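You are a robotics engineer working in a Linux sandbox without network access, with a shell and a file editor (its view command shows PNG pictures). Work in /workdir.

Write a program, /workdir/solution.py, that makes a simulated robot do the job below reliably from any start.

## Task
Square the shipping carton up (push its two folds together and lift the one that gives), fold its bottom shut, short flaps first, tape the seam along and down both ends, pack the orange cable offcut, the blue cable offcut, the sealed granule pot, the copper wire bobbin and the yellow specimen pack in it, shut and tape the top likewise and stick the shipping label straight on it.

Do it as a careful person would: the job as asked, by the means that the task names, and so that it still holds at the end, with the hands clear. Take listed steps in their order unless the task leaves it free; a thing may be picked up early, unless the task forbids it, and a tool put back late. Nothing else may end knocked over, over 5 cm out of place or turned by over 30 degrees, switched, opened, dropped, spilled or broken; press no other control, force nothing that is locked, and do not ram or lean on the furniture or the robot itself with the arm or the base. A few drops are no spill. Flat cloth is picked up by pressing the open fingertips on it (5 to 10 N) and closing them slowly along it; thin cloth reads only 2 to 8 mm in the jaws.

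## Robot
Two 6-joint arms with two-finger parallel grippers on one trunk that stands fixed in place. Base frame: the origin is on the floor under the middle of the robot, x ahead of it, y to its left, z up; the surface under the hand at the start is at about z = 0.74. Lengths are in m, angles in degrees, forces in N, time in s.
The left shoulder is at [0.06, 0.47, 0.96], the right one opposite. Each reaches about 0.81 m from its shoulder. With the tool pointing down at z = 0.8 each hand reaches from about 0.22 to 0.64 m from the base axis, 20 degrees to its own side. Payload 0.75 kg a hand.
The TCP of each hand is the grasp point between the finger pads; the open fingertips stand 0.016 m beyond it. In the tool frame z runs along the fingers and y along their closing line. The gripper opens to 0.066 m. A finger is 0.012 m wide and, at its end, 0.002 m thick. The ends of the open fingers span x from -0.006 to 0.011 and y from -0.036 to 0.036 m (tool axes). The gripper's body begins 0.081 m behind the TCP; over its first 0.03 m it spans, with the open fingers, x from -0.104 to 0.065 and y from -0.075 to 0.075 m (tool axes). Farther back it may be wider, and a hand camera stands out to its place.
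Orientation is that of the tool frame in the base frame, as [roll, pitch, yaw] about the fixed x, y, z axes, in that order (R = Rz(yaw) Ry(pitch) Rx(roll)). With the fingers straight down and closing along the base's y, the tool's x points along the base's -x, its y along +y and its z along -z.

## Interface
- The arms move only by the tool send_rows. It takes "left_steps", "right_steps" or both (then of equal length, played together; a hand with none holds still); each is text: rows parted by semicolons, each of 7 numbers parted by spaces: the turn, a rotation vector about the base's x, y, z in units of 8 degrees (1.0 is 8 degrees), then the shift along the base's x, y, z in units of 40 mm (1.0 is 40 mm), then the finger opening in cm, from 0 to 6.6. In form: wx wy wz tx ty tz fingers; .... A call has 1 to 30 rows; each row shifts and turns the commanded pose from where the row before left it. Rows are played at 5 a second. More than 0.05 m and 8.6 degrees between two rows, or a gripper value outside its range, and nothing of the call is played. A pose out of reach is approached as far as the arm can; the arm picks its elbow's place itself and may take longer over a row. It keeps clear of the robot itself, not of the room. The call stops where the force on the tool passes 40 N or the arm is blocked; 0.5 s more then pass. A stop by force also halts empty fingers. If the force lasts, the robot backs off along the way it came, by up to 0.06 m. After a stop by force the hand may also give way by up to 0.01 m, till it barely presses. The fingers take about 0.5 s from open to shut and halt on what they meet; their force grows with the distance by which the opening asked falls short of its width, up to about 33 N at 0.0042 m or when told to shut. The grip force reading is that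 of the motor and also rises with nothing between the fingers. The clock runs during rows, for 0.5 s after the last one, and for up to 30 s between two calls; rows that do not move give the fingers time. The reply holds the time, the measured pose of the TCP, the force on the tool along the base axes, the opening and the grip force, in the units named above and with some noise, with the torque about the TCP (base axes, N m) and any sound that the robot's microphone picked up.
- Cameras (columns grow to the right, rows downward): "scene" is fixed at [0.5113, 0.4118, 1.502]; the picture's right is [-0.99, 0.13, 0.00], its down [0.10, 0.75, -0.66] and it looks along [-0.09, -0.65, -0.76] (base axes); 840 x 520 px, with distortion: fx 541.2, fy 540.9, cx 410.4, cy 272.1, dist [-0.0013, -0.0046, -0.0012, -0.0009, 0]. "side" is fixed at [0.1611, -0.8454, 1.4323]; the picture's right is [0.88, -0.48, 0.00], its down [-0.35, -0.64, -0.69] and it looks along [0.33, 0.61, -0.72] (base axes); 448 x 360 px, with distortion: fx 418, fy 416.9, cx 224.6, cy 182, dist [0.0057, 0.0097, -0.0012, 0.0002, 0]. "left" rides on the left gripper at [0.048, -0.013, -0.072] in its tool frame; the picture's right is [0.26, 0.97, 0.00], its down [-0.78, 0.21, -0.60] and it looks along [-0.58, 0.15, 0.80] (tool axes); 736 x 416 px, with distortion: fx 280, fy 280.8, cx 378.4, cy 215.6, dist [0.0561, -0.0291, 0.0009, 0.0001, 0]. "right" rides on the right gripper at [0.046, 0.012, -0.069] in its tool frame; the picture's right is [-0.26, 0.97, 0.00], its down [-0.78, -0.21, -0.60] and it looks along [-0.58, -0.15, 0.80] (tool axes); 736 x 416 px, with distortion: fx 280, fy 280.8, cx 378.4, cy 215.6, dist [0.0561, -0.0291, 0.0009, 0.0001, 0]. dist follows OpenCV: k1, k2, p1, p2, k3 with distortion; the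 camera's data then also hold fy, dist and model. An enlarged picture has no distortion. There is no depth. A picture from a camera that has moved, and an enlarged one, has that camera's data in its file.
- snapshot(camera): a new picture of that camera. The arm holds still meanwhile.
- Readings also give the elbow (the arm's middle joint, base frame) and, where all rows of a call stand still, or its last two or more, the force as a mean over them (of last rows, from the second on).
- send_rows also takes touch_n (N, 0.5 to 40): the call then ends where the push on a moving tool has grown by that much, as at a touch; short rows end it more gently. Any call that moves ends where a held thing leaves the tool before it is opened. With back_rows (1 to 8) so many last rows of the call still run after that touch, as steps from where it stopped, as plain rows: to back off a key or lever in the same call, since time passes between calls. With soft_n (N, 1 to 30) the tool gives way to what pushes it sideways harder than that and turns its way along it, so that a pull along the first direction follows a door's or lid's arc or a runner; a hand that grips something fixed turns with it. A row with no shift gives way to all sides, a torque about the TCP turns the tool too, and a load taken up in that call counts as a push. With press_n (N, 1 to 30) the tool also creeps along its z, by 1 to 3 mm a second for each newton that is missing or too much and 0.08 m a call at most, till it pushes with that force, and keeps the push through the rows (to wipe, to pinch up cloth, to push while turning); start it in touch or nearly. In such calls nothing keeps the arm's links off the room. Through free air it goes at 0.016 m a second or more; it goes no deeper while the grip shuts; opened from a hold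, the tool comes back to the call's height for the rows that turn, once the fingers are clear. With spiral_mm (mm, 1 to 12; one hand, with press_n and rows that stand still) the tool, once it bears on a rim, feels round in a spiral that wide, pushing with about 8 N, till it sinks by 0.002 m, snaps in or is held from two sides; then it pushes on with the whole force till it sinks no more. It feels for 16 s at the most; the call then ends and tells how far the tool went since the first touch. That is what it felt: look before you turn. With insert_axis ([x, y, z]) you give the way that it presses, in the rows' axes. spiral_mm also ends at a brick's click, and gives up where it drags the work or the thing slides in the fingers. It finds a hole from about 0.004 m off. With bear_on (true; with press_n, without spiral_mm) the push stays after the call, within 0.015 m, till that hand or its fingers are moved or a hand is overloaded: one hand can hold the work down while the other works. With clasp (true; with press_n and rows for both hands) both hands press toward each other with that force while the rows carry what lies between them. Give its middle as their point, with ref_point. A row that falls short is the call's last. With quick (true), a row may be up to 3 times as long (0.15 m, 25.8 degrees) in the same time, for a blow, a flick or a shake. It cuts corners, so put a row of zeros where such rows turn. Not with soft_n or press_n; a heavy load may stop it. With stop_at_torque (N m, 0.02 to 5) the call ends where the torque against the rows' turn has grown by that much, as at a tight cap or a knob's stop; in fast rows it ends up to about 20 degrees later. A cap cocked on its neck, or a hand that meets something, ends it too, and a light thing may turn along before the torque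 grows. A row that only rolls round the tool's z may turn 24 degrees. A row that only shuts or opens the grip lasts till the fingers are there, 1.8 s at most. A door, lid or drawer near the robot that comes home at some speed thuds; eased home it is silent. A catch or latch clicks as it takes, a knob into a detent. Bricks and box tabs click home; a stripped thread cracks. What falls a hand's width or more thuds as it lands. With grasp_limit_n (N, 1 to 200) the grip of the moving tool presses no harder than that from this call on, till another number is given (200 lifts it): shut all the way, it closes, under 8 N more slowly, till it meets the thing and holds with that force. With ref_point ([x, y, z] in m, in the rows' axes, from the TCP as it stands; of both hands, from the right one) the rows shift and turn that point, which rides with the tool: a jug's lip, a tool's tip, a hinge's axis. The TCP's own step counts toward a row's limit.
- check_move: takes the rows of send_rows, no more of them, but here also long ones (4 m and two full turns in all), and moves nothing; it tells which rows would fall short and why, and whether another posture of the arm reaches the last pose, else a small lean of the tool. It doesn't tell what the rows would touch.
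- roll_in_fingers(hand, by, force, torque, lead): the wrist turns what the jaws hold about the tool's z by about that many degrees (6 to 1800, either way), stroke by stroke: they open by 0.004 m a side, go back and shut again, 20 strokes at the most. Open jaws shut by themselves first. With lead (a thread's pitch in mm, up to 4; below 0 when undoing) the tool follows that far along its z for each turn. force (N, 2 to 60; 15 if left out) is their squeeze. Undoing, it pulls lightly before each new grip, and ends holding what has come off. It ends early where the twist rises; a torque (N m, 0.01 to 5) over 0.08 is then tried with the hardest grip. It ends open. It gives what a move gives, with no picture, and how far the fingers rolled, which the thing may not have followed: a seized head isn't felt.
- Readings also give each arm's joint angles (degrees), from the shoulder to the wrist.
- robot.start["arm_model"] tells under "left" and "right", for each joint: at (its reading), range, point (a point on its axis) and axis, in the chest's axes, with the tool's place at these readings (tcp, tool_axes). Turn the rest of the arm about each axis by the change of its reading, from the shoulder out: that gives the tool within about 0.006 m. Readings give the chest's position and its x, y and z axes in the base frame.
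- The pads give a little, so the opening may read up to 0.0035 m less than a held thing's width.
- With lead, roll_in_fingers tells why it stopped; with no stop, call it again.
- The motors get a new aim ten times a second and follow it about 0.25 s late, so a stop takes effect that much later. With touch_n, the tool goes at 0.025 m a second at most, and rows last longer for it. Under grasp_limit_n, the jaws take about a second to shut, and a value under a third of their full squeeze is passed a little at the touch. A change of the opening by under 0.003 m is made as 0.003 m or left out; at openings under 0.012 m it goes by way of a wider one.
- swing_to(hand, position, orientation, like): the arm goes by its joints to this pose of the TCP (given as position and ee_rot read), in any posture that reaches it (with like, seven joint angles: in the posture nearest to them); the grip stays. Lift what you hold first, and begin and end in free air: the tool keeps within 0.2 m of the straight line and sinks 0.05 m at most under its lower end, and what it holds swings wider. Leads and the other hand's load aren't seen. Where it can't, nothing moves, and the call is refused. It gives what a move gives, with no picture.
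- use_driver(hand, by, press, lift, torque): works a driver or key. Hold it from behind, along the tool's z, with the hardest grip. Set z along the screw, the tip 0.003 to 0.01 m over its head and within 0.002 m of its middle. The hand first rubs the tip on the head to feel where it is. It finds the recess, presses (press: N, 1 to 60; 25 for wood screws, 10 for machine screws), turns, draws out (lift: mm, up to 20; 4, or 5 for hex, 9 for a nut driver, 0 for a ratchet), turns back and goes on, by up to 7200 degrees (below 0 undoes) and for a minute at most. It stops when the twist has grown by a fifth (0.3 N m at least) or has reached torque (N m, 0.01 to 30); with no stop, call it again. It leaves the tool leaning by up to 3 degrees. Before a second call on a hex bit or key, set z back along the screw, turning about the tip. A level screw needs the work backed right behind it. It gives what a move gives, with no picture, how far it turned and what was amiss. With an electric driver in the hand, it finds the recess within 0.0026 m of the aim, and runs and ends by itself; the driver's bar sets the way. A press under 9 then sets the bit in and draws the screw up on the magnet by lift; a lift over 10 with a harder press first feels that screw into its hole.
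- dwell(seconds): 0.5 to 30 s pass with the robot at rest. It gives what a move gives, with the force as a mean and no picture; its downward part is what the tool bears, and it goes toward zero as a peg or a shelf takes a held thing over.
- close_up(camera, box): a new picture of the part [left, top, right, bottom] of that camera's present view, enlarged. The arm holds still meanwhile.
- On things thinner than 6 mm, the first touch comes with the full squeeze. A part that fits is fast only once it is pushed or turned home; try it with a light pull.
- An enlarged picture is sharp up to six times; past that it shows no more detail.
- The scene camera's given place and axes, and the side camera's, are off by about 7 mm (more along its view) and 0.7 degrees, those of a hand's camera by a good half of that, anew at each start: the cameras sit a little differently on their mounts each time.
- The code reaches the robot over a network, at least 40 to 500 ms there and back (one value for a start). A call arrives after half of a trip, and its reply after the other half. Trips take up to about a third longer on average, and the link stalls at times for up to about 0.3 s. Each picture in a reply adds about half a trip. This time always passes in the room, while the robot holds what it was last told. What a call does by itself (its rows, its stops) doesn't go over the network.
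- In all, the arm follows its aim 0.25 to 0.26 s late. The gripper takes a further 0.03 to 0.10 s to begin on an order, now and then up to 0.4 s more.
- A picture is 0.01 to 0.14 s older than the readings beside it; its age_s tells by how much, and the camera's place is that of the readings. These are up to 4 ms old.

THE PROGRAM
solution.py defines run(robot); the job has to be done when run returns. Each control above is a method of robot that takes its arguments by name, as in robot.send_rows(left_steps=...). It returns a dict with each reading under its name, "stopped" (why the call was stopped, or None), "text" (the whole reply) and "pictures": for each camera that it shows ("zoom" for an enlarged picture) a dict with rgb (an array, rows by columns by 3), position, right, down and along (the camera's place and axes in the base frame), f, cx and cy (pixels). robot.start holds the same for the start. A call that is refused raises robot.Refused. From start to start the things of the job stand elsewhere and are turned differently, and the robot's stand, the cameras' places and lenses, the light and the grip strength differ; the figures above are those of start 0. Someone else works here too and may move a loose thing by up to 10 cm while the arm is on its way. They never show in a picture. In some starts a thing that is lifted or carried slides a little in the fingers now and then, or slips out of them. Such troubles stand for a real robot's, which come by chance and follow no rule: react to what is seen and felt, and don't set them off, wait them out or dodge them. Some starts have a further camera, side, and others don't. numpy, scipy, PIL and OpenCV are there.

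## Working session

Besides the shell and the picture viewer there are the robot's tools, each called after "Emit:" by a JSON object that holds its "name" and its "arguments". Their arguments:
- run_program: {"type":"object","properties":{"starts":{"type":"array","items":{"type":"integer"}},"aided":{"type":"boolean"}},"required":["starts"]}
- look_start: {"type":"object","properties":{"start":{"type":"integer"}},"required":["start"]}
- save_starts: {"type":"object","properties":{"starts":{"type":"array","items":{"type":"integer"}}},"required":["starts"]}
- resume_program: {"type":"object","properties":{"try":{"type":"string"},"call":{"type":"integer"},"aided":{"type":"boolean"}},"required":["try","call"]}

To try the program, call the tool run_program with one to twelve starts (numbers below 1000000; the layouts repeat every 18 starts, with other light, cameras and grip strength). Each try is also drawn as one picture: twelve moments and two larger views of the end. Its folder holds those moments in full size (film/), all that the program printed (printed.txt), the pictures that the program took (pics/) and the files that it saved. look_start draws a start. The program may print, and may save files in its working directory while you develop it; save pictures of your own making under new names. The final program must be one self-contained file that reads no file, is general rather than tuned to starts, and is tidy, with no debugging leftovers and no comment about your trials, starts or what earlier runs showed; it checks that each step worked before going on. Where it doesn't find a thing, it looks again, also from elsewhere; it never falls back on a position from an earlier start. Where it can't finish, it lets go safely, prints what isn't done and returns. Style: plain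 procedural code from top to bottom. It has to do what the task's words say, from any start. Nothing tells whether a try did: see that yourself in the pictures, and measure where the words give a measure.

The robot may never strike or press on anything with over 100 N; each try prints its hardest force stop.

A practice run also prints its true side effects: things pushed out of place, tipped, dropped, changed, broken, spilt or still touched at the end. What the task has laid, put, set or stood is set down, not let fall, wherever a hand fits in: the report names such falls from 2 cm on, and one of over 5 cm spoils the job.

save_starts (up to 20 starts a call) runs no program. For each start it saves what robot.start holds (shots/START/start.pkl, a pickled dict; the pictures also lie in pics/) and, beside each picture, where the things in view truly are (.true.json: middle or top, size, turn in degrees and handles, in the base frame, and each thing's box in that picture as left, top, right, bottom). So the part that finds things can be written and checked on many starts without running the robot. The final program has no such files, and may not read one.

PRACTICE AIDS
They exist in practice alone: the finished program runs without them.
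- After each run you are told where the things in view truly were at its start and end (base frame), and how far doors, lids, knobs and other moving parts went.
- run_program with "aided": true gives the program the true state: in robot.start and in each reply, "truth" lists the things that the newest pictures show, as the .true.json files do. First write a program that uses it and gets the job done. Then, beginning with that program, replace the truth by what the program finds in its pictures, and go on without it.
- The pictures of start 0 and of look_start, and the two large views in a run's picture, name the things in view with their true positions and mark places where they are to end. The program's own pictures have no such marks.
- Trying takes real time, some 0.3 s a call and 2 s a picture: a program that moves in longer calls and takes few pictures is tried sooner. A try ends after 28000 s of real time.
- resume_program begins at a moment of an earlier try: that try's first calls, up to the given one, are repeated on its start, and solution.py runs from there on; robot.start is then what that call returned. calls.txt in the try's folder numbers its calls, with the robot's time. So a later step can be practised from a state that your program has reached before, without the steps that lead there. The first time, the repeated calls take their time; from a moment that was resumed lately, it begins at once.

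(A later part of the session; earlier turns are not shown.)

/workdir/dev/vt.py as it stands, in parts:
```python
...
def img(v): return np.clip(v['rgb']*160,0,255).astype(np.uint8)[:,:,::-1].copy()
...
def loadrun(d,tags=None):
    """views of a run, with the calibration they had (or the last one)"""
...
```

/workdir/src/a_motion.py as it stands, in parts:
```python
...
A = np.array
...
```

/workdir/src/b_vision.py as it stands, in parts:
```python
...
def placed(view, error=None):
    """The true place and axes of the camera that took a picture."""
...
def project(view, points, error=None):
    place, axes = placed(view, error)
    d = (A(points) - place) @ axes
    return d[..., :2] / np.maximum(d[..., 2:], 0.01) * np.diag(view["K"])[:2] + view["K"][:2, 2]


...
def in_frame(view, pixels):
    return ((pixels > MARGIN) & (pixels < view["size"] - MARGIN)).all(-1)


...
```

```bash
cd /workdir && cat src/b_vision.py src/d_survey.py src/dev.py
```

```text
# ---------------------------------------------------------------- pictures

# hue from, hue to, strength from, strength to, least brightness; all against the grey of the table
COLOURS = {"card": (42, 95, 0.14, 0.55, 0.25), "yellow": (76, 100, 0.42, 9, 0.2), "tape": (48, 75, 0.5, 9, 0.2),
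           "orange": (20, 48, 0.36, 9, 0.3), "copper": (25, 55, 0.4, 9, 0.1), "red": (-12, 17, 0.25, 9, 0.2),
           "blue": (200, 260, 0.25, 9, 0.15)}
DARK = 0.36
MARGIN = 8


def view_of(camera, picture):
    """A picture without its distortion, with the camera's data and, for a hand's camera, that hand's reading."""
    K = A([[picture["f"], 0, picture["cx"]], [0, picture.get("fy", picture["f"]), picture["cy"]], [0, 0, 1]])
    size = picture["rgb"].shape[1::-1]
    maps = cv2.initUndistortRectifyMap(K, A(picture.get("dist", np.zeros(5)), float), None, K, size, cv2.CV_32FC1)
    rgb = cv2.remap(np.ascontiguousarray(picture["rgb"], np.float32), *maps, cv2.INTER_LINEAR, borderMode=cv2.BORDER_REPLICATE)
    view = dict(camera=camera, K=K, size=A(size), given=(A(picture["position"]), A([picture[k] for k in ("right", "down", "along")]).T),
                read=reading(camera) if camera in HANDS else None)
    rgb = cv2.GaussianBlur(rgb, (0, 0), 0.7)
    if camera not in S["grey"]:
        S["grey"][camera] = table_grey(view, rgb)
    view["rgb"] = rgb / S["grey"][camera]
    red, green, blue = np.log(view["rgb"] + 0.04).transpose(2, 0, 1)
    view.update(hue=np.degrees(np.arctan2(green - blue, red - green)), strength=np.hypot(red - green, green - blue),
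                bright=view["rgb"].max(2), white=np.minimum(green, blue) / 0.3, dull=-np.minimum(green, blue) / 0.3)
    view["open"] = camera in HANDS and opening(camera) > OPEN - 0.004
    return view


def table_grey(view, rgb):
    spots = np.mgrid[0.25:0.62:0.004, -0.7:0.3:0.004, TABLE:TABLE + 1].reshape(3, -1).T
    colours = sample(rgb, project(view, spots)[None])[0]
    steps = np.abs(np.diff(np.log(colours + 5), axis=1))
    return np.median(colours[(steps.max(1) < 0.17) & (colours[:, 1] > 65)], 0).astype(np.float32)


def look(camera):
    return view_of(camera, S["robot"].snapshot(camera=camera)["pictures"][camera])


def placed(view, error=None):
    """The true place and axes of the camera that took a picture."""
    if not view["read"]:
        return view["given"]
    error = S["error"][view["camera"]] if error is None else error
    if view.get("known", (None,))[0] != error.tobytes():
        (p, R), (place, axes) = view["read"], view["given"]
        q, Q = bent(view["camera"], p, R, error[:6], error[6:9])
        view["known"] = error.tobytes(), (q + Q @ R.T @ (place - p + axes @ error[9:12]), Q @ R.T @ axes @ turned(error[12:]))
    return view["known"][1]


def project(view, points, error=None):
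    place, axes = placed(view, error)
    d = (A(points) - place) @ axes
    return d[..., :2] / np.maximum(d[..., 2:], 0.01) * np.diag(view["K"])[:2] + view["K"][:2, 2]


def on_level(view, pixels, z):
    """Where the rays through these pixels meet the height z."""
    place, axes = placed(view)
    flat = (A(pixels, float) - view["K"][:2, 2]) / np.diag(view["K"])[:2]
    rays = flat @ axes[:, :2].T + axes[:, 2]
    return place + rays * (z - place[2]) / np.minimum(rays[..., 2:], -0.02)


def sample(image, pixels):
    return cv2.remap(image, np.float32(np.clip(pixels, -9, 9999)), None, cv2.INTER_LINEAR, borderValue=0)


def in_frame(view, pixels):
    return ((pixels > MARGIN) & (pixels < view["size"] - MARGIN)).all(-1)


def in_sight(view, pixels):
    """Which of these pixels lie in the picture and are not hidden by the hand's own fingers."""
    fingers = S["fingers"][view["camera"]] if view["open"] and view["camera"] in S["fingers"] else np.float32(view["bright"] < DARK)
    return in_frame(view, pixels) & (sample(fingers, pixels) < 0.5)


def ramp(value, at, width):
    return np.clip((value - at) / width + 0.5, 0, 1)


def likeness(view, colour):
    """How much each pixel looks like a colour, from 0 to 1."""
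    if colour not in view:
        first, last, weak, strong, dim = COLOURS[colour]
        off = np.abs(wrap(view["hue"] - (first + last) / 2))
        view[colour] = np.float32(ramp(-off, (first - last) / 2, 8) * ramp(view["strength"], weak, 0.6 * weak)
                                  * ramp(-view["strength"], -strong, 0.15) * ramp(view["bright"], dim, 0.1))
    return view[colour]


# ---------------------------------------------------------------- fitting shapes to outlines

def outline(view, corners, sizes, clear):
    """Points on the outline of a union of convex parts, each as two corners, a share between them and an outward normal."""
    ends = np.cumsum([0, *sizes])
    hulls = [a + cv2.convexHull(np.float32(corners[a:b]), returnPoints=False)[:, 0] for a, b in zip(ends, ends[1:])]
    cover = np.zeros(view["size"][::-1], np.float32)
    for hull in hulls:
        cv2.fillConvexPoly(cover, np.int32(np.round(corners[hull] * 16)), 1, shift=4)
    i, j = np.concatenate(hulls), np.concatenate([np.roll(hull, -1) for hull in hulls])
    length = np.linalg.norm(corners[j] - corners[i], axis=1)
    count = np.clip(np.round(length / 6), 1, 400).astype(int) * (length > 1)
    i, j, t = np.repeat(i, count), np.repeat(j, count), np.concatenate([(np.arange(n) + 0.5) / max(n, 1) for n in count])[:, None]
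    points, normals = corners[i] * (1 - t) + corners[j] * t, (corners[j] - corners[i]) @ [[0, -1], [1, 0]] / np.repeat(length, count)[:, None]
    beyond = sample(cover, points[None] + normals[None] * np.linspace(2, clear, 4)[:, None, None]) if len(i) else np.zeros((1, 0))
    keep = in_frame(view, points) & (beyond.max(0) < 0.5)
    return i[keep], j[keep], t[keep], points[keep], normals[keep]


def match(view, corners, sizes, colour, width):
    """Seek the edge of a colour across the outline, up to width pixels off. Dark pixels may be fingers and tell nothing."""
    i, j, t, points, normals = outline(view, corners, sizes, max(2.5, width / 2))
    steps = np.arange(-width - 2, width + 2.01, 0.5)
    pixels = points[:, None] + normals[:, None] * steps[:, None]
    if not len(i):
        return i, j, t, points, normals, 0
    like, lit = sample(likeness(view, colour), pixels), in_sight(view, pixels)
    if colour in COLOURS:
        lit &= (sample(view["bright"], pixels) > DARK) | (like > 0.5)
    drop = (like[:, :-8] - like[:, 8:]) * lit[:, 8:] * lit[:, :-8]
    offsets = steps[4:-4]
    best = np.argmax(np.minimum(drop, 1 + drop / 10) * (1 - 0.35 * (offsets / width) ** 2), 1)
    peak = drop[np.arange(len(i)), best]
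    weights = np.maximum(drop - 0.4 * peak[:, None], 0) * (np.abs(np.arange(len(offsets)) - best[:, None]) <= 6)
    found = peak > 0.5
    edges = points + normals * (weights @ offsets / (weights.sum(1) + 1e-9))[:, None]
    seen = found | (lit[:, len(steps) // 2 - 5] & lit[:, len(steps) // 2 + 5])
    return i[found], j[found], t[found], edges[found], normals[found], seen.sum()


def fit(views, shape, guess, spread, widths=(20, 12, 6, 3), errors=None, more=None):
    """Fit the parameters of a shape, a list of (colour, convex parts), to its outlines in the views.

    Gives the parameters, how far each may still be off, and for each view how many outline points agree and how many were seen."""
    guess, spread = A(guess, float), A(spread, float)
    x = guess.copy()

    def drawn(x):
        bodies = [(colour, np.concatenate(parts), [len(part) for part in parts]) for colour, parts in shape(x)]
        return [(view, project(view, points, errors and errors(x)[view["camera"]]), sizes, colour)
                for view in views for colour, points, sizes in bodies]

    def misses(x):
        return [((c[i] * (1 - t) + c[j] * t - edges) * normals).sum(1) for (_, c, _, _), (i, j, t, edges, normals, _) in zip(drawn(x), matches)]

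    def misfit(x):
        return np.concatenate([*misses(x), more(x) if more else []])

    for width in widths:
        matches = [match(*body, width) for body in drawn(x)]
        r = misfit(x)
        J = np.stack([(misfit(x + step) - r) / 0.01 for step in np.diag(spread) * 0.01], 1)
        move_by, held = np.zeros(len(x)), len(r) - (len(more(x)) if more else 0)
        for scale in np.geomspace(width / 2, max(1, width / 6), 6):
            weights = np.r_[0.1 / (1 + ((r + J @ move_by)[:held] / scale) ** 2) ** 2 / max(1, width / 4), np.ones(len(r) - held)]
            H = J.T @ (J * weights[:, None]) + np.eye(len(x))
            move_by = -np.linalg.solve(H, J.T @ (weights * r) + (x - guess) / spread)
        x = x + move_by * spread
    agree = A([((np.abs(miss) < 2).sum(), m[5]) for miss, m in zip(misses(x), matches)]).reshape(len(views), -1, 2).sum(1)
    return x, np.sqrt(np.diag(np.linalg.inv(H))) * spread, agree


def frame(x, y, az, z=TABLE):
    """A function that takes points from a thing's own axes to the base frame."""
    R = rot(Z, az)
    return lambda points: A(points, float) @ R.T + [x, y, z]


def block(x, y, z):
    return A([(a, b, c) for a in x for b in y for c in z], float)


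def drum(radius, z, centre=(0, 0), corners=16):
    return A([(centre[0] + radius * cos(a), centre[1] + radius * sin(a), h) for a in np.arange(corners) * 360 / corners for h in z])


# ---------------------------------------------------------------- the survey

REST = {"left": (A([0.27, 0.3, 1.08]), tool(0), OPEN), "right": (A([0.27, -0.55, 1.08]), tool(0), OPEN)}
LOOKOUTS = {
    "right": [((0.25, -0.33, 1.12), (0, 0, 0)), ((0.4, -0.25, 1), (-60, 40, 180)), ((0.3, -0.15, 1), (75, 40, 90)),
              ((0.4, -0.2, 1), (150, 30, -90)), ((0.3, -0.45, 1), (60, 50, 180)), ((0.36, -0.6, 1.1), (0, 0, 0))],
    "left": [((0.4, 0.24, 1.08), (0, 0, 0)), ((0.4, 0.05, 1), (-120, 20, -90)), ((0.4, 0.2, 1), (-135, 50, 0)),
             ((0.35, 0.1, 1), (-30, 50, 180)), ((0.25, 0.05, 1.1), (15, 20, 180)), ((0.25, 0.15, 1.1), (0, 0, 0))]}


def look_from(hand, p, R):
    fly(**{hand: (A(p), R, OPEN)})
    return look(hand)


def look_around():
    views = []
    fly(**REST)
    for hand, lookouts in LOOKOUTS.items():
        views += [look_from(hand, p, tool(*angles)) for p, angles in lookouts]
        fly(**{hand: REST[hand]})
    return views

# ================================================================ DEV ONLY
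import glob, pickle, copy, time, traceback
np.set_printoptions(precision=4, suppress=True, linewidth=200)
_log=open('log.txt','w'); _hist={}
def print(*a):
    _log.write(' '.join(str(x) for x in a)+'\n'); _log.flush()
def _key(): r=S['reply']; return (r['time_s'],tuple(r['left_position']),tuple(r['right_position']))
class _R:
    def __init__(s,r): s._r=r; s.start=r.start; s.Refused=r.Refused
    def __getattr__(s,n):
        f=getattr(s._r,n)
        def g(**k):
            r=f(**k); m=re.search(r'heard: .*',r.get('text',''))
            if m: print('    ~',m.group(0)[7:90])
            return r
        return g
def init(robot):
    begin(_R(robot))
    if robot.start['time_s']>0:
        best=(9,None,None); k=_key()
        for f in sorted(glob.glob('/workdir/runs/*/state2.pkl')):
            for kk,v in pickle.load(open(f,'rb')).items():
                d=abs(kk[0]-k[0])*0.001+np.abs(A(kk[1])-k[1]).max()+np.abs(A(kk[2])-k[2]).max()
                if d<=best[0]: best=(d,f,v)
        S.update(best[2])
        if 'command' not in best[2]: S['command']=dict(S['aim'])
        print('resumed',best[1][14:-11],'%.4f'%best[0],S.get('stage'))
def mark(tag=''):
    S['reply']=S['robot'].dwell(seconds=0.5); S['stage']=tag
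    _hist[_key()]=copy.deepcopy({k:v for k,v in S.items() if k not in('robot','reply')}); pickle.dump(_hist,open('state2.pkl','wb')); print('MARK',tag,'t=',S['reply']['time_s'])
def f3(v,k=1000): return ' '.join('%d'%round(x*k) for x in v)
def show(tag,hs=HANDS,q=False):
    r=S['reply']
    for h in ([hs] if isinstance(hs,str) else hs):
        p,R=pose(h); e=turn_between(S['aim'][h][1],R)
        print(f"[{r['time_s']}] {tag} {h[0]} tip({f3(fingertips(h))}) e({f3(p-S['aim'][h][0])}) eR({f3(e,1)}) F({f3(r[h+'_contact_force'],1)}) gap{r[h+'_finger_gap']*1000:.1f}"+(f" q({f3(np.delete(r[h+'_joint angles'],2),1)})" if q else ''))
_go=go
def go(**kw):
    why=_go(**kw)
    if why and 'changed by as much' not in why: print('  STOP',why.replace('the force on the tool','F')[:150])
    return why
def truth(name):
    for t in S['reply'].get('truth',[]):
        if t['name']==name: return t
def snap(cam='scene'):
    S['reply']={**S['reply'],**S['robot'].snapshot(camera=cam)}; return S['reply']['pictures'][cam]
def carton(tag=''):
    o={}
    for t in S['reply'].get('truth',[]):
        n=t['name'].replace('shipping carton','').strip()
        if 'carton' in t['name'] and 'now' in t:
            k=''.join(w[0] for w in n.split()); v=t['now']
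            if k=='bw': v=180-v
            if k[1]=='w': k='W'
            o[k[:2]]='%s=%.0f'%(k[:2],v)
        elif t['name']=='shipping carton': o['A']="C(%s) yaw%d tilt%d"%(f3(t['centre']),t['yaw'],t['tilt'])
    print('   T',tag,' '.join(o[k] for k in sorted(o,key=lambda k:k[::-1]) if not o[k].endswith(('=0','=-0'))))
def wall():
    for t in S['reply'].get('truth',[]):
        if t['name'].endswith(('left wall','right wall')): return t['now']
        if t['name'].endswith('back wall'): return 180-t['now']
def cframe():
    if truth('shipping carton') is None: snap('scene')
    if truth('shipping carton') is None: snap('side')
    t=truth('shipping carton'); c=A(t['centre']); c[2]=TABLE; a=t['yaw']; return c,a,heading(a),heading(a+90)
def zoomat(cam,P,half):
    if cam in HANDS or 'cam'+cam not in S: S['cam'+cam]={k:A(v) for k,v in snap(cam).items() if k!='rgb'}
    p=S['cam'+cam]; d=A(P)-p['position']; z=d@p['along']; c=A([p['f']*(d@p['right'])/z+p['cx'],p['f']*(d@p['down'])/z+p['cy']]); r=half*p['f']/np.linalg.norm(d)
    S['reply']={**S['reply'],**S['robot'].close_up(camera=cam,box=[int(b) for b in(max(0,c[0]-r*1.6),max(0,c[1]-r),c[0]+r*1.6,c[1]+r)])}
def chk(h,w,tag=''):
    q,D=joints_for(h,w[0],w[1]); print('  ik',tag,h[0],'D=%.3f'%D,f3(q,1),'' if reaches(h,w[0],w[1]) else 'NO')

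_looks=[]; _look=look; S_TRUTH={}
def look(camera):
    r=S['robot'].snapshot(camera=camera); v=view_of(camera,r['pictures'][camera])
    for t in r.get('truth',[]): S_TRUTH[t['name']]=t
    S['reply']={**S['reply'],'truth':r.get('truth',[])}
    _looks.append(dict(camera=camera,at=np.round(v['given'][0],4),reply={k:x for k,x in S['reply'].items() if k not in('pictures','text')},tag=S.get('tag',''),error=dict(S['error']),grey=dict(S['grey']),extra=copy.deepcopy({k:S[k] for k in('box','gun','flat') if k in S})))
    pickle.dump(_looks,open('looks.pkl','wb')); return v
```

```bash
cd /workdir && cat src/c_things.py; cat dev/vt.py dev/t_find.py
```

```text
# ---------------------------------------------------------------- calibration

ERROR_SPREAD = A([0.5, 0.5, 0.5, 2, 2, 2, 0.004, 0.004, 0.004, 0.002, 0.002, 0.006, 0.35, 0.35, 0.35])
FINGER_CORNERS = A([[0.0075, -0.033, 0.017], [0.0075, 0.033, 0.017]])


def flat_shape(x):
    place = frame(*x[:3])
    panels = ((-0.2025, -0.0375, 0.1325, 0.0075, 0.0135), (-0.0325, 0.2025, 0.1365, 0.0135, 0.0135), (0.0375, 0.2025, 0.132, 0.003, 0.008),
              (-0.2025, 0.0325, 0.1345, 0.002, 0.002), (-0.2055, 0.2055, 0.049, 0.005, 0.012))
    return [("card", [place([(a, -t, za), (a, t, za), (b, t, zb), (b, -t, zb)]) for a, b, t, za, zb in panels])]


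def finger_corners(views):
    """Where the corners of the open fingertips lie in a hand's pictures; they are what stays dark in all of them."""
    bright, (p, R) = np.max([view["bright"] for view in views], 0), views[0]["read"]
    found = []
    for corner in FINGER_CORNERS:
        at, beyond = project(views[0], p + A([corner, corner + A([1, -20 * corner[1], 1]) / 1000]) @ R.T, np.zeros(15))
        left, top = np.int32(at) - 50
        patch = bright[top:top + 100, left:left + 100]
        _, labels, stats, _ = cv2.connectedComponentsWithStats(np.uint8(patch < np.percentile(patch, [5, 70]).mean()))
        pixels = np.argwhere(labels == 1 + np.argmax(stats[1:, 4]))[:, ::-1] + [left, top]
        found.append(pixels[np.argmax(pixels @ (beyond - at))])
    return A(found)


def finger_mask(views):
    """The pixels that a hand's open fingers hide."""
    dark = np.uint8(np.sort([view["bright"] for view in views], 0)[-2] < 0.5)
    return np.float32(cv2.dilate(cv2.morphologyEx(dark, cv2.MORPH_OPEN, np.ones((3, 3))), np.ones((9, 9))))


def calibrate(views, flat):
    """Find the errors of both arms and cameras, and the flat carton's pose, from pictures of it."""
    first = {h: next(view for view in views if view["camera"] == h) for h in HANDS}
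    corners = {h: finger_corners([view for view in views if view["camera"] == h]) for h in HANDS}

    def errors(x):
        return {"left": x[3:18], "right": x[18:]}

    def corner_misses(x):
        on_hand = {h: np.r_[np.zeros(9), errors(x)[h][9:]] for h in HANDS}
        return np.ravel([project(first[h], first[h]["read"][0] + FINGER_CORNERS @ first[h]["read"][1].T, on_hand[h]) - corners[h] for h in HANDS]) / 2

    x, sd, agree = fit(views, flat_shape, np.r_[flat, np.zeros(30)], np.r_[0.05, 0.05, 10, ERROR_SPREAD, ERROR_SPREAD],
                      (45, 35, 25, 18, 12, 8, 5, 3), errors, corner_misses)
    return x[:3], errors(x), agree


# ---------------------------------------------------------------- finding things

# colour, length, width, height
ITEMS = {"orange cable offcut": ("orange", 0.15, 0.028, 0.028), "blue cable offcut": ("blue", 0.15, 0.024, 0.024),
         "sealed granule pot": ("red", 0.044, 0.044, 0.04), "yellow specimen pack": ("yellow", 0.084, 0.042, 0.028),
         "copper wire bobbin": ("copper", 0.048, 0.048, 0.036)}
LABEL = (0.114, 0.076, TABLE + 0.075)
FEEDER = block((-0.026, 0.084), (-0.059, 0.059), (0, 0.075))
# the tape gun's own axes: from the middle of its handle, x toward the nose, y toward the roll, z along the roll's axis
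GUN_HEIGHT = TABLE + 0.029
HANDLE = block((-0.058, 0.07), (-0.0105, 0.0105), (-0.013, 0.013))
HUB = drum(0.0365, (0.027,), (0.13, 0.0265))
ROLL = drum(0.0535, (-0.025, 0.025), (0.13, 0.0265))
ROLLER, ROLLER_RADIUS = A([0.234, -0.0335, 0]), 0.012


def plan_grid(x, y, z, cell):
    return np.mgrid[x[0]:x[1]:cell, y[0]:y[1]:cell, z:z + 1][..., 0].transpose(1, 2, 0)


def spread_out(views, grid, image):
    """The median over the views of an image of each, laid on the points of a grid; NaN where none sees it."""
    layers = []
    for view in views:
        pixels, (place, axes) = project(view, grid), placed(view)
        seen = in_sight(view, pixels) & ((grid - place) @ axes[:, 2] > 0.04) & (place[2] - grid[..., 2] > 0.4 * np.linalg.norm(grid - place, axis=2))
        layers.append(np.ma.masked_array(sample(np.float32(image(view)), pixels), ~seen))
    return np.float32(np.ma.median(np.ma.stack(layers), 0).filled(np.nan))


def votes_for(views, colour, grid):
    """For each point of a grid: 1 where the views show the colour, -1 where they show another, 0 where none can tell."""
    return np.nan_to_num(2 * spread_out(views, grid, lambda view: likeness(view, colour)) - 1)


def best_place(votes, grid, pattern, azimuths):
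    """Where a pattern of weighted rectangles (x from, x to, y from, y to, weight; later ones cover earlier ones) gathers most votes."""
    cell, best = grid[1, 0, 0] - grid[0, 0, 0], (-9,)
    half = int(np.abs(A(pattern)[:, :4]).max() * 1.42 / cell) + 1
    offsets = np.mgrid[-half:half + 1, -half:half + 1].transpose(1, 2, 0) * cell
    for az in azimuths:
        x, y = (offsets @ rot(Z, az)[:2, :2]).transpose(2, 0, 1)
        owner = np.max([(k + 1) * ((x >= a) & (x <= b) & (y >= c) & (y <= d)) for k, (a, b, c, d, _) in enumerate(pattern)], 0)
        kernel = (np.r_[0, A(pattern)[:, 4]] / np.maximum(1, np.bincount(owner.ravel(), minlength=len(pattern) + 1)))[owner]
        scores = cv2.filter2D(votes, -1, np.float32(kernel), borderType=cv2.BORDER_CONSTANT)
        at = np.unravel_index(np.argmax(scores), scores.shape)
        best = max(best, (scores[at], *grid[at][:2], az))
    return A(best[1:]), best[0]


def patch(length, width, rim):
    return [(-length / 2 - rim, length / 2 + rim, -width / 2 - rim, width / 2 + rim, -0.3), (-length / 2, length / 2, -width / 2, width / 2, 0.7)]


def refine(views, shape, rough, widths=(14, 8, 5, 3), spread=(0.015, 0.015, 10), least=12):
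    """Fit a shape's place on the table from a rough one; None unless most of its outline agrees."""
    x, _, agree = fit(views, shape, rough, spread, widths)
    return x if agree[:, 0].sum() >= max(least, 0.5 * agree[:, 1].sum()) else None


def find_flat(views):
    grid = plan_grid((0.1, 0.68), (-0.7, 0.2), TABLE + 0.008, 0.006)
    rough, score = best_place(votes_for(views, "card", grid), grid, patch(0.41, 0.27, 0.03), range(-135, -44, 3))
    return rough if score > 0.3 else None


def item_corners(name):
    _, length, width, height = ITEMS[name]
    if "cable" in name:
        return drum(width / 2, (-length / 2, length / 2))[:, ::-1] + Z * height / 2
    return drum(width / 2, (0, height)) if length == width else block((-length / 2, length / 2), (-width / 2, width / 2), (0, height))


def item_shape(name):
    colour, corners = ITEMS[name][0], item_corners(name)
    if "pot" in name:
        corners = drum(0.022, (0.03, 0.04))
    return lambda x: [("dull" if "bobbin" in name else colour, [frame(*x)(corners)])]


def find_item(views, name, x_range, y_range, others=()):
    """An item's x, y and azimuth, or None. It is not sought within the footprints of others, given as (name, place)."""
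    colour, length, width, height = ITEMS[name]
    grid = plan_grid(x_range, y_range, TABLE + height * (0.5 if "cable" in name or "bobbin" in name else 0.9), 0.003)
    if "bobbin" in name:
        rough, score = rough_bobbin(views, grid, others)
    else:
        votes = votes_for(views, colour, grid)
        if length < 0.1:
            votes = cv2.morphologyEx(votes, cv2.MORPH_CLOSE, np.ones((9, 9)))
        rough, score = best_place(votes, grid, patch(length, width, 0.012), range(-90, 90, 180 if length == width else 6))
    return refine(views, item_shape(name), rough) if score > 0.15 else None


def rough_bobbin(views, grid, others):
    """The bobbin is a dark disc that shows copper from the side."""
    dark = spread_out(views, grid, lambda view: view["dull"] - np.median(view["dull"][view["bright"] > 0.55]))
    copper = np.max([np.nan_to_num(spread_out([view], grid, lambda v: likeness(v, "copper") * (v["bright"] < 1))) for view in views], 0)
    votes = np.float32(np.clip(np.nan_to_num(dark), -1, 1.5) + copper - 0.5)
    for points in others:
        votes[cKDTree(points[:, :2]).query(grid[..., :2], distance_upper_bound=0.012)[0] < 1] = -0.5
    return best_place(votes, grid, [(-0.04, 0.04, -0.04, 0.04, -0.6), (-0.03, 0.03, -0.03, 0.03, 0), (-0.02, 0.02, -0.02, 0.02, 0.6)], [0])


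def label_shape(x):
    length, width, height = LABEL
    return [("white", [frame(*x, height)(block((-length / 2, length / 2), (-width / 2, width / 2), (0,)))]),
            ("dull", [frame(*x)(FEEDER)])]


def find_label(views):
    """The middle of the label on its feeder, and the azimuth from its free end to its far end."""
    grid = plan_grid((0.3, 0.75), (-0.25, 0.35), LABEL[2], 0.003)
    votes = np.nan_to_num(np.clip(spread_out(views, grid, lambda view: view["white"] + 0.5), -1, 1))
    rough, score = best_place(votes, grid, [(-0.024, 0.082, -0.057, 0.057, -0.5), (-0.055, 0.057, -0.038, 0.038, 0.5)], range(-45, 46, 3))
    return refine(views, label_shape, rough) if score > 0.3 else None


def gun_shape(x):
    place = frame(*x, GUN_HEIGHT)
    return [("red", [place(HANDLE)]), ("red", [place(HUB)])]


def find_gun(views):
    grid = plan_grid((0.15, 0.8), (-0.9, -0.3), TABLE + 0.048, 0.004)
    pattern = [(-0.07, 0.08, -0.03, 0.03, -0.2), (-0.058, 0.07, -0.011, 0.011, 0.4), (0.1, 0.16, -0.004, 0.056, 0.4)]
    rough, score = best_place(votes_for(views, "red", grid), grid, pattern, range(-60, 61, 3))
    return refine(views, gun_shape, rough) if score > 0.3 else None


def filled(corners, cell=0.012):
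    """Points all over an upright convex thing, from its corners."""
    hull = np.float32(corners[cv2.convexHull(np.float32(corners[:, :2]), returnPoints=False)[:, 0], :2])
    low, high = corners.min(0), corners.max(0)
    rim = np.concatenate([np.linspace(a, b, int(np.linalg.norm(b - a) / cell) + 1, endpoint=False) for a, b in zip(hull, np.roll(hull, -1, 0))])
    inner = [p for p in plan_grid((low[0], high[0]), (low[1], high[1]), 0, cell).reshape(-1, 3)[:, :2] if cv2.pointPolygonTest(hull, tuple(p), False) > 0]
    sides = [np.c_[rim, np.full(len(rim), z)] for z in np.linspace(high[2], low[2], int((high[2] - low[2]) / cell) + 1, endpoint=False)]
    return np.concatenate([*sides, np.c_[np.reshape(inner, (-1, 2)), np.full(len(inner), high[2])]])


def find_table(views):
    """The x of the table's near edge, the y of its left edge, and the leaflet's foot (x, y, azimuth) or None."""
    grid = plan_grid((0.15, 0.72), (-0.8, 0.62), TABLE, 0.004)
    level = spread_out(views, grid, lambda view: view["white"] - np.median(view["white"][(view["bright"] > 0.55) & (view["strength"] < 0.08)]))
    warm = spread_out(views, grid, lambda view: np.log((view["rgb"][..., 0] + 0.04) / (view["rgb"][..., 1] + 0.04)))
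    bare = (np.abs(level) < 0.7) & (np.abs(warm - np.nanmedian(warm[40:90])) < 0.03)
    rows, columns = bare[:, 25:260].mean(1), bare[40:].mean(0)
    near = grid[max(k for k in range(45) if k < 5 or rows[k - 3:k].max() < 0.15), 0, 0]
    left = grid[0, min(k for k in range(250, len(columns)) if k > len(columns) - 4 or columns[k:k + 3].max() < 0.15), 1]
    paper = np.float32(np.where(bare, -1, np.nan_to_num(warm) > 0.025))
    leaflet, score = best_place(paper[75:, 25:240], grid[75:, 25:240], [(-0.025, 0, -0.2, 0.2, -0.5), (0.001, 0.05, -0.2, 0.2, 0.5)], range(-21, 22, 3))
    return near, left, leaflet if score > 0.55 else None
# offline test bench for the vision code
import sys,pickle,glob,os,json,time; sys.path.insert(0,'/workdir')
import lib
for _f in sorted(glob.glob('/workdir/src/[a-c]_*.py')): exec(compile(open(_f).read(),_f,'exec'))
np.set_printoptions(precision=2,suppress=True,linewidth=200)
def reset(): S.clear(); S.update(error={h:np.zeros(15) for h in HANDS},grey={},fingers={})
def img(v): return np.clip(v['rgb']*160,0,255).astype(np.uint8)[:,:,::-1].copy()
def draw(v,shape,im=None,col=(0,255,0)):
    im=img(v) if im is None else im
    for colour,parts in shape:
        c=project(v,np.concatenate(parts)); i,j,t,p,n=outline(v,c,[len(q) for q in parts],2.5)
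        for q in p: cv2.circle(im,tuple(np.int32(q*16)),16,col,-1,cv2.LINE_AA,4)
    return im
def topview(v,x0,x1,y0,y1,z,res):
    g=np.stack(np.meshgrid(np.arange(y1,y0,-res),np.arange(x1,x0,-res)),-1)[...,::-1]; P=np.concatenate([g,np.full(g.shape[:2]+(1,),z)],-1)
    return cv2.remap(img(v),np.float32(project(v,P)),None,cv2.INTER_CUBIC)
def load44(s):
    reset(); d=f'/workdir/runs/044_start{s}'; T=[t for t in pickle.load(open(d+'/truth.pkl','rb')) if t['name']=='shipping carton'][0]; V=[]
    for f,(h,r,cam,sl) in zip([f for f in sorted(glob.glob(d+'/pics/*[t].png')) if '/000' not in f],pickle.load(open(d+'/rec.pkl','rb'))):
        S['reply']=r; V.append(view_of(h,lib.loadpic(f)))
    return V,T
def loadrun(d,tags=None):
    """views of a run, with the calibration they had (or the last one)"""
    reset(); d=glob.glob('/workdir/runs/'+d+'*')[0]; L=pickle.load(open(d+'/looks.pkl','rb')); V=[]
    fs=sorted([f for f in glob.glob(d+'/pics/*.png') if '/000' not in f and 'zoom' not in f],key=lambda s:int(os.path.basename(s).split('_')[0]))
    js=[(f,json.load(open(f[:-4]+'.json'))['position']) for f in fs]
    for l in L:
        k=[i for i,(f,p) in enumerate(js) if f.endswith(l['camera']+'.png') and np.abs(A(p)-l['at']).max()<2e-4]
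        if not k: continue
        f=js.pop(k[0])[0]; S['reply']=l['reply']; S['grey'].update(l['grey']); S['error']=l['error']
        if tags and not any(t in l['tag'] for t in tags): continue
        v=view_of(l['camera'],lib.loadpic(f)); v.update(tag=l['tag'],truth={t['name']:t for t in l['reply'].get('truth',[])},extra=l['extra'],file=f,reply=l['reply']); V.append(v)
    for h in HANDS:
        s=[v['bright'] for v in V if v['camera']==h and v['tag']=='survey']
        if s and 'finger_mask' in globals(): S['fingers'][h]=finger_mask([v for v in V if v['camera']==h and v['tag']=='survey'])
    return V
exec(open('/workdir/dev/vt.py').read())
def err(x,t,off=0,per=180):
    if x is None: return '   NONE   '
    return '%3d %3d %3d'%((x[0]-t['centre'][0])*1e3,(x[1]-t['centre'][1])*1e3,wrap(x[2]-t['yaw']-off,per) if per else 0)
for r in sys.argv[1:]:
    V=loadrun(r); T={}
    for v in V[::-1]: T.update(v['truth'])
    W=[v for v in V if v['tag']=='survey']; t0=time.time(); L=[v for v in W if v['camera']=='left']
    lab=find_label(L); near,left,lf=find_table(W); gun=find_gun([W[0],W[5]]); g=T.get('red tape gun')
    print(r,'table %.3f %.3f'%(near,left),lf,'label',err(lab,T['shipping label'],90),'gun',g and err(gun,dict(g,centre=g['handles'][0])),g and err(find_gun([v for v in V if v['tag']=='gun'][:1]),dict(g,centre=g['handles'][0])))
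    others=[filled(frame(*lab)(FEEDER))]; o='   '; o2='   '
    for n in ITEMS:
        x=find_item(L,n,(near,0.72),(-0.2,left),others); a=(90 if 'pack' in n else 0,0 if 'pot' in n or 'bob' in n else 180); o+=err(x,T[n],*a)+' |'
        c=T[n]['centre']; o2+=err(find_item([v for v in V if v['tag']==n],n,(c[0]-0.13,c[0]+0.13),(c[1]-0.13,c[1]+0.13),others),T[n],*a)+' |'
        if x is not None: others.append(filled(frame(*x)(item_corners(n))))
    print(o,'%.1fs'%(time.time()-t0)); print(o2)
```

```bash
cd /workdir && ls dev runs | tr '\n' ' '; for f in e11 e12 e15 e18; do echo "#### $f"; cat dev/$f.py; done
```

```text
dev: a_motion_v1.py cal1.py cal2.py cal3.py core0.py design.py e1.py e10.py e11.py e12.py e13.py e14.py e15.py e16.py e17.py e18.py e19.py e2.py e20.py e21.py e22.py e23.py e24.py e25.py e26.py e27.py e28.py e29.py e3.py e30.py e31.py e32.py e33.py e34.py e4.py e5.py e6.py e7.py e8.py e9.py fl0.py gun0.py gun1.py kin.py layouts.py t_find.py vt.py w0.py  runs: 002_start14 003_start14 004_start14 005_start14 006_start12 007_start12 008_start12 009_start4 010_start4 011_start14 012_start14 013_start14 014_start14 015_start14 016_start14 017_start14 018_start14 019_start14 020_start14 021_start14 022_start14 023_start14 024_start14 025_start14 026_start14 027_start14 028_start14 029_start14 030_start14 031_start14 032_start14 033_start14 034_start14 035_start14 036_start14 037_start14 038_start14 039_start14 040_start14 041_start14 041_start32 041_start50 042_start14 043_start14 044_start14 044_start3 044_start6 045_start18 045_start19 045_start25 045_start27 045_start28 045_start31 #### e11
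def knife(p,az,tilt,g,roll=90):
    R=tool(az,tilt,roll); up=R[:,1]*np.sign(R[2,1])
    return (A(p)-0.016*R[:,2]-up*(g/2+0.001),R,g)
def movecable(name,to):
    t=[t for t in S['robot'].start['truth'] if t['name']==name][0]; c=A(t['centre']); y=wrap(t['yaw'],180); R=rot(heading(y),-18)@tool(y)
    fly(left=(c+Z*0.07-R[:,2]*0.05,R,0.045)); move('left',(at_height(c,0.755),),step=0.01); grip('left',0)
    move('left',shifted('left',Z*0.07+Y*0.03)); fly(left=(at_height(to,0.85),tool(0),0)); move('left',(at_height(to,0.758),),step=0.01); grip('left',0.05); move('left',shifted('left',Z*0.12))
def run(robot):
    init(robot)
    movecable('blue cable offcut',(0.36,0.33)); movecable('orange cable offcut',(0.36,0.27))
    snap(); c,a,e,u=cframe()
    m=c+e*0.085; m2=A([0.37,-0.165,0.74])+e*0.085
    fly(right=tip_at(m+Z*0.1,tool(a+90),0.066)); move('right',tip_at(m+Z*0.025,tool(a+90))); touch('right',-Z*0.04); move('right',shifted('right',-Z*0.006),step=0.005)
    move('right',shifted('right',m2-m),step=0.01,hold=1); move('right',shifted('right',Z*0.1)); carton(); mark('dragged')
    c,a,e,u=cframe()
    pl=c-e*0.132; pr=c+e*0.305
    fly(left=knife(pl+Z*0.1,a,40,0.0,90),right=knife(pr+Z*0.1,a+180,35,0.013))
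    go(left=[knife(pl+Z*0.015,a,40,0.0,90)],right=[knife(pr+Z*0.022,a+180,35,0.013)])
    for h in HANDS: touch(h,-Z*0.04)
    show('down',q=True); mark('down')
    go(left=[shifted('left',e*0.014-Z*0.01)],right=[shifted('right',-e*0.02)],step=0.004); show('push'); print(wall())
    for k in range(6):
        why=move('right',shifted('right',-e*0.005+Z*0.002),step=0.002); show('push','right'); carton()
        if why or wall()>6: break
    show('end','left'); snap('left'); snap('right'); snap('side'); mark('gave')
#### e12
def run(robot):
    init(robot); snap('side')
    c,a,e,u=cframe()
    go(left=[shifted('left',e*0.016-Z*0.01)],right=[shifted('right',-e*0.028)],step=0.004); show('push'); carton()
    p0=pose('right')[0]
    def arc(W,push=0.012):
        k=min(W,90)
        return (p0+0.17*(e*(cos(W)-cos(2))+Z*(sin(W)-sin(2)))-push*(e*cos(k)+Z*sin(k)),)
    W0=2
    for W in(8,20,40,60,80,95,110,122):
        move('right',*[arc(w) for w in np.linspace(W0,W,int((W-W0)/1.5)+1)[1:]]); W0=W; show('arc%d'%W,'right'); carton()
        if W==80: move('left',shifted('left',-e*0.06+Z*0.02),shifted('left',-e*0.15+Z*0.08),step=0.02); carton('left off'); mark('at80')
    snap('side'); snap('scene')
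    move('right',*[arc(w,0.008) for w in np.linspace(W0,95,15)[1:]]); show('back','right'); carton()
    move('right',shifted('right',Z*0.04+e*0.02),step=0.004); carton('off'); mark('squared'); S['reply']=robot.dwell(seconds=10); carton('10s'); snap('side')
#### e15
def both(mid,az,half,spin,gap=OPEN,tilt=90):
    e=heading(az)
    return dict(left=[tip_at(mid-e*half,tool(az,tilt,-90-spin),gap)],right=[tip_at(mid+e*half,tool(az+180,tilt,90+spin),gap)])
def run(robot):
    init(robot); snap('side')
    c,a,e,u=cframe(); mid=c+Z*0.12
    b=both(mid+Z*0.03,a,0.17,0); fly(left=b['left'][0],right=b['right'][0])
    b=both(mid,a,0.15,0); go(**b)
    for h in HANDS: settle(h,*b[h][0][:2])
    show('ready',q=True); mark('ready')
    go(**both(mid,a,0.112,0),step=0.004,hold=2); show('clasp'); carton()
    mid=mid+Z*0.085
    go(**both(mid,a,0.112,0),step=0.008); show('lift'); carton()
    for sp in(45,90):
        go(**both(mid,a,0.112,sp),turn=4); show('spin'); carton()
    snap('side')
    mid=A([0.39,-0.19,mid[2]])
    go(**both(mid,-90,0.112,90),step=0.008,turn=2); show('over'); carton()
    mid[2]=TABLE+0.128
    go(**both(mid,-90,0.112,90),step=0.005,hold=2); show('down'); carton()
    go(**both(mid,-90,0.17,90),step=0.005); carton('free'); mark('standing'); snap('side'); snap('left'); snap('scene')
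    for t in S['reply']['truth']:
        if 'carton' in t['name']: print({k:v for k,v in t.items() if k in('name','centre','top','size','yaw','tilt','foot_top_z')})
#### e18
def run(robot):
    init(robot); snap('side')
    c,a=sframe(); u=heading(a+90); g=c+u*0.087+Z*0.105; R=tool(a+180)
    fly(left=(A([0.3,0.2,1.05]),tool(-45,30)),right=(g+Z*0.07,R,0.04)); move('right',(g,),step=0.01); settle('right',g); grip('right',0); carton()
    move('right',shifted('right',Z*0.045),step=0.005,hold=2)
    c2=A([0.41,-0.17,c[2]])
    way=[(c+(c2-c)*k+heading(a+90+(-180-a)*k)*0.087+Z*0.15,tool(a+180+(-180-a)*k)) for k in np.linspace(0,1,25)[1:]]
    move('right',*way); move('right',shifted('right',-Z*0.045),step=0.005,hold=2); grip('right',0.04); move('right',shifted('right',Z*0.07)); carton('free'); snap('side'); mark('yawed')
    c,a=sframe(); u=heading(a+90); print(c,a)
    def path(a0,a1,r=0.062):
        return {h:flap_path(c+u*0.0865*s+Z*0.051,-u*s,a0,a1,r,tool(a+180+90*s,45),gap=0) for h,s in(('right',1),('left',-1))}
    p=path(-25,-20); move('right',shifted('right',u*0.08)); fly(**{h:p[h][0] for h in HANDS})
    for h in HANDS: settle(h,p[h][0][0])
    a0=-25
    for a1 in(30,60,90,105):
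        go(**path(a0,a1)); a0=a1; show(a1); carton()
    S['reply']=robot.dwell(seconds=8); carton('held'); snap('side')
    go(**path(105,20)); carton('back'); go(**{h:[shifted(h,Z*0.04+u*s*0.1)] for h,s in(('right',1),('left',-1))}); carton('off'); snap('side')
    mark('longs')
    fly(right=(A([0.38,-0.66,0.97]),tool(0),0.066)); snap('right'); t=truth('red tape gun'); print(t)
    pickgun(A(t['handles'][0]),t['yaw']); S['gun']=gunrel(); carton(); mark('gun')
```

```bash
cd /workdir && python3 dev/t_find.py 045_start18 045_start19 045_start25 045_start27 045_start28 045_start31
```

```text
045_start18 table 0.262 0.348 None label   5   0   0 gun   8   3   0   7   2   0
     7  -1   0 |  7   0   0 |  5  -2   0 |  8   0   2 |   NONE    | 1.4s
    10   0   0 | 10   0   0 |  5   0   0 |  7  -2   0 |   NONE    |
045_start19 table 0.210 0.456 None label   1   6   0 gun  11   7   1  10   7   1
     3   4   0 |  3   4   0 |  2   4   0 |  1   6   0 |  1   4   0 | 1.4s
     5   6   0 |  4   5   0 |  2   5   0 |  2   4   0 |   NONE    |
045_start25 table 0.302 0.348 None label  -4  -3  -1 gun  -5   4   0  -6   1   0
     0  -2   0 | -2  -2   0 | -1  -3   0 |   NONE    | -1  -1   0 | 1.4s
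     0  -3   0 |  2  -3   0 | -1  -3   0 | -1   0   1 | -1  -1   0 |
045_start27 table 0.206 0.348 None label   2  -5   0 gun   0   0   0   0   1   0
     3  -3   0 |  4  -4  -1 |  5  -2   0 |  6  -4   0 |   NONE    | 1.5s
     5  -2   0 |  5  -3  -1 |  5  -1   0 |  4  -6   0 |   NONE    |
045_start28 table 0.178 0.544 None label  -4  -2   0 gun  -5   0   0  -5   1   0
    -3  -2   0 | -4  -3   0 | -4  -2   0 |   NONE    |   NONE    | 1.6s
    -3  -1   0 | -4  -1   0 | -5   0   0 | -5  -1   0 |   NONE    |
045_start31 table 0.182 0.404 [ 0.52 -0.31  0.  ] label   1  -1   0 gun   2   2   0   0   0   0
     1  -2   0 |  2  -2   0 |  2  -1   0 |  3   0   0 |   NONE    | 1.4s
     3  -2   0 |  2  -2   0 |  1  -2   0 |  1   1   0 |   NONE    |
```

```bash
cd /workdir && for f in w0 e22 gun1 e28 e34; do echo "#### $f"; cat dev/$f.py; done; grep -n "def flap_path" -A14 dev/*.py | head -40
```

```text
#### w0
def box():
    c,a=sframe(); a=wrap(a+50,180)-50; return at_height(c,0),a
def two_flaps(c,out,reach,z,tools,a0,a1,r):
    return {h:[tip_at(c+Z*z+out*s*reach+r*(Z*cos(t)-out*s*sin(t))+0.004*(Z*sin(t)+out*s*cos(t)),tools(h,t),0) for t in np.linspace(a0,a1,int(abs(a1-a0)/5)+2)] for h,s in(('right',1),('left',-1))}
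def fold_pair(c,out,reach,z,tools,angles,hold,r=0.062):
    p=two_flaps(c,out,reach,z,tools,angles[0],angles[0]+5,r)
    for h in HANDS: chk(h,p[h][0]); chk(h,two_flaps(c,out,reach,z,tools,85,angles[-1],r)[h][-1])
    fly(**{h:(p[h][0][0]+Z*0.05,*p[h][0][1:]) for h in HANDS}); go(**{h:p[h][:1] for h in HANDS},step=0.02)
    for h in HANDS: settle(h,p[h][0][0])
    for a0,a1 in zip(angles,angles[1:]):
        why=go(**two_flaps(c,out,reach,z,tools,a0,a1,r)); show(a1); carton()
        if why: break
    S['reply']=S['robot'].dwell(seconds=hold); carton('held')
    go(**two_flaps(c,out,reach,z,tools,a1,60 if a1>120 else 25,r)); go(**{h:[shifted(h,Z*0.07+out*s*0.04)] for h,s in(('right',1),('left',-1))}); carton('off')
#### e22
def run(robot):
    init(robot); snap('side')
    c,a=box(); print(c,a)
    fold_pair(c,heading(a),0.12,0.923,lambda h,t:tool(a,np.interp(t,(100,145),(36,18))) if h=='left' else tool(a+180,np.interp(t,(90,140),(18,12))),(40,135,155),8); mark('shorts')
    c,a=box(); print(c,a)
    go(left=[shifted('left',Z*0.04+Y*0.06)],right=[shifted('right',Z*0.04-Y*0.06)])
    fold_pair(c,heading(a-90),0.0865,0.927,lambda h,t:tool(-85,48) if h=='left' else tool(80,40),(-25,30,60,105),5,0.066); mark('longs')
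    fly(right=(A([0.38,-0.66,0.97]),tool(0),0.066)); snap('right'); t=truth('red tape gun')
    pickgun(A(t['handles'][0]),t['yaw']); S['gun']=gunrel()
    c,a=box(); top=at_height(c,0.929); e=heading(a)
    RL=tool(a,48); w=tip_at(top-e*0.06+Z*0.08,RL,OPEN); chk('left',w); fly(left=w); settle('left',w[0]); snap('left')
    move('left',tip_at(top-e*0.06-Z*0.028,RL),step=0.005,hold=1); show('hold','left'); carton(); snap('side'); snap('left'); mark('holding')
#### gun1
ROLLER=A([0.235,-0.0335,0])
def gunrel(quiet=False):
    for cam in('side','right','scene'):
        if truth('red tape gun') is None: snap(cam)
    t=truth('red tape gun'); p,R=pose('right'); R=R@rot(Z,180)
    h=R.T@(A(t['handles'][0])-p); d=R.T@(A(t['centre'])-A(t['handles'][0]))
    a=np.degrees(np.arctan2(d[2],-d[0])); s=np.degrees(np.arcsin(d[1]/np.linalg.norm(d)))-10.3
    G=rot(Y,a)@DOWN@rot(Z,s)
    if not quiet: print('   G a=%.1f side=%.1f h'%(a,s),f3(h))
    return rot(Z,180)@h,rot(Z,180)@G
def gunpose(P,trav,phi):
    h,G=S['gun']
    u=-Z*cos(phi)+trav*sin(phi); v=-trav*cos(phi)-Z*sin(phi)
    R=np.stack([u,v,np.cross(u,v)],1)@G.T
    return (A(P)-R@(h+G@ROLLER),R)
def pickgun(hc,yaw,a=25,du=0.052):
    u=heading(yaw); R=tool(yaw,a,180); g=hc+u*du-Z*0.008; chk('right',(g,R))
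    fly(right=(g-R[:,2]*0.08,R,0.05)); snap('right'); move('right',(g+Z*0.012,R),step=0.01); settle('right',g+Z*0.012); touch('right',-Z*0.04); show('table','right'); move('right',shifted('right',Z*0.012),step=0.004)
    grip('right',0,hold=4)
    move('right',shifted('right',Z*0.10,tool(yaw,35,180)),step=0.005,turn=1); move('right',shifted('right',Z*0.1),step=0.01,hold=2); show('up','right')
def where(top=0.929):
    h,G=gunrel(True); p,R=pose('right'); r=p+R@(h+G@ROLLER); c,a=box(); d=r-at_height(c,top); u=R@G[:,0]; w=R@G[:,2]
    print('      roller s=%.0f n=%.0f h=%.0f phi=%.0f lean=%.0f skew=%.0f a=%.0f | box'%(d@heading(a)*1e3,d@heading(a+90)*1e3,d[2]*1e3,np.degrees(np.arctan2(-u@heading(a),-u[2])),np.degrees(np.arcsin(w[2])),np.degrees(np.arcsin(w@heading(a))),np.degrees(np.arctan2(G[2,0],G[0,0]))),f3(c[:2]),'%.0f'%a,'| e',f3((p-S['aim']['right'][0])@rot(Z,a)),'F',f3(A(S['reply']['right_contact_force'])@rot(Z,a),1),'M',f3(A(S['reply']['right_moment'])@rot(Z,a),100),'gap %.1f'%(opening('right')*1e3))
#### e28
def run(robot):
    init(robot); snap('side')
    c,a=box(); top=at_height(c,0.929); e=heading(a); n=heading(a+90); tr=-e; P=lambda s,h:top+e*s+Z*h
    def roll(tag,s,h,phi,step=0.004,pic=None,**k):
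        w=gunpose(P(s,h)+S.get('off',0),tr,phi); why=move('right',w,step=step,turn=2,hold=1,**k); print(tag,s,h,phi); where()
        if pic: zoomat(pic,P(0.0,-0.02),0.12)
    roll('tilt',0.15,-0.04,72)
    roll('wall',0.125,-0.04,74,step=0.002)
    roll('up',0.125,0.025,74); roll('clear',0.135,0.05,55); roll('over',0.115,0.05,0); mark('over')
    S['gun']=gunrel(); S['off']=S['off']*Z
    roll('land',0.112,-0.025,0); roll('top',0.04,-0.025,0,pic='side'); snap('left')
    move('left',shifted('left',Z*0.07),shifted('left',Z*0.10+n*0.16)); mark('half')
    roll('top2',-0.04,-0.025,0); roll('top3',-0.118,-0.025,-5,pic='side'); roll('lift',-0.125,0.03,-10); roll('turn',-0.145,0.02,-80); mark('turned')
    w=tip_at(P(-0.01,0.05),tool(-90,48),0); chk('left',w); fly(left=(w[0]+n*0.06,*w[1:])); move('left',w); move('left',tip_at(P(-0.01,-0.032),w[1]),step=0.005); show('hold','left'); snap('side'); S['gun']=gunrel(); mark('end')
    roll('down',-0.145,-0.015,-82); roll('wall',-0.12,-0.015,-84,step=0.002); roll('wall',-0.12,-0.06,-84); snap('scene'); mark('walled')
    roll('tip',-0.13,-0.06,-35); roll('away',-0.18,0.0,-35); roll('away',-0.18,0.08,-20); snap('scene'); zoomat('scene',P(-0.1,-0.02),0.1)
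#### e34
def within_reach(hand, p, R, spare=0.02):
    out = unit(at_height(p - SHOULDER[hand], 0))
    for lean in range(0, 61, 3):
        Q = rot(np.cross(out, Z), lean) @ R
        if joints_for(hand, p, Q)[1] <= STRETCH - spare: break
    return Q
def run(robot):
    init(robot); S['tag']='survey'; V=look_around(); x0,sc=find_flat(V); x,err,ag=calibrate(V,x0); S['error']=err
    for h in HANDS: rebase(h)
    t=S_TRUTH['shipping carton']; m=A(t['centre'])+heading(t['yaw'])*0.085
    print('flat',f3(x0[:2]-m[:2]),x0[2]-t['yaw'],'%.2f'%sc,'->',f3(x[:2]-m[:2]),'%.1f'%(x[2]-t['yaw']),f3(ag[:,0]/(ag[:,1]+1),100))
    for n in('orange cable offcut','blue cable offcut','sealed granule pot','copper wire bobbin','yellow specimen pack','shipping label'):
        t=S_TRUTH.get(n)
        if not t: print('no',n); continue
        c=A(t['centre']); out=azimuth(c-SHOULDER['left']); az=out if 'pot' in n or 'bob' in n else out+wrap(t['yaw']+90*('cable' not in n)-out,180)
        R=within_reach('left',c+Z*0.12,tool(az)); p=c-R[:,2]*0.13+R[:,0]*0.04; p[2]=max(p[2],0.9); S['tag']=n; look_from('left',p,R)
    fly(left=REST['left'])
    t=S_TRUTH.get('red tape gun')
    if t:
        c=A(t['centre']); S['tag']='gun'; look_from('right',at_height(c-X*0.1,0.98),tool(0)); look_from('right',at_height(c-X*0.03,0.95),tool(t['yaw'],25,180)); fly(right=REST['right'])
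    m=A([x[0],x[1],0.75]); R=tool(x[2]+90); fly(right=tip_at(m+Z*0.08,R,OPEN)); move('right',tip_at(m+Z*0.02,R)); touch('right',-Z*0.04); show('on flat','right'); move('right',shifted('right',-Z*0.005),step=0.005)
    turn=-10 if x[2]>-90 else 10
    move('right',shifted('right',Z*0,rot(Z,turn)@R),turn=2,hold=1); move('right',shifted('right',Z*0.15)); S['tag']='twisted'; look('right'); carton('%d by %d'%(x[2],turn))
    pickle.dump(S_TRUTH,open('truth.pkl','wb'))
dev/fl0.py:8:def flap_path(hinge,inward,a0,a1,r,R,off=0.004,gap=None):
dev/fl0.py-9-    return [tip_at(hinge+r*(Z*cos(t)+inward*sin(t))+off*(Z*sin(t)-inward*cos(t)),R,gap) for t in np.linspace(a0,a1,int(abs(a1-a0)/5)+2)]
```

```bash
cd /workdir && cat > dev/t_bob.py <<'EOF'
exec(open('/workdir/dev/vt.py').read())
rows=[]
for r in sys.argv[1:]:
    V=loadrun(r); T={}
    for v in V[::-1]: T.update(v['truth'])
    c=A(T['copper wire bobbin']['centre']); ims=[]
    for v in [v for v in V if v['camera']=='left' and v['tag'] in('survey','copper wire bobbin')]:
        p=project(v,c+[0,0,0.0]); im=img(v); d=np.linalg.norm(placed(v)[0]-c); s=0.045*280/d
        if not in_frame(v,p): ims.append(np.zeros((110,110,3),np.uint8)); continue
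        M=A([[55/s,0,55-p[0]*55/s],[0,55/s,55-p[1]*55/s]]); ims.append(cv2.warpAffine(im,M,(110,110),flags=cv2.INTER_CUBIC))
    rows.append(np.hstack((ims+[np.zeros((110,110,3),np.uint8)]*8)[:8]))
cv2.imwrite('/tmp/m.png',np.vstack(rows))
EOF
python3 dev/t_bob.py 045_start18 045_start19 045_start25 045_start27 045_start28 045_start31
```

```text
(no output)
```

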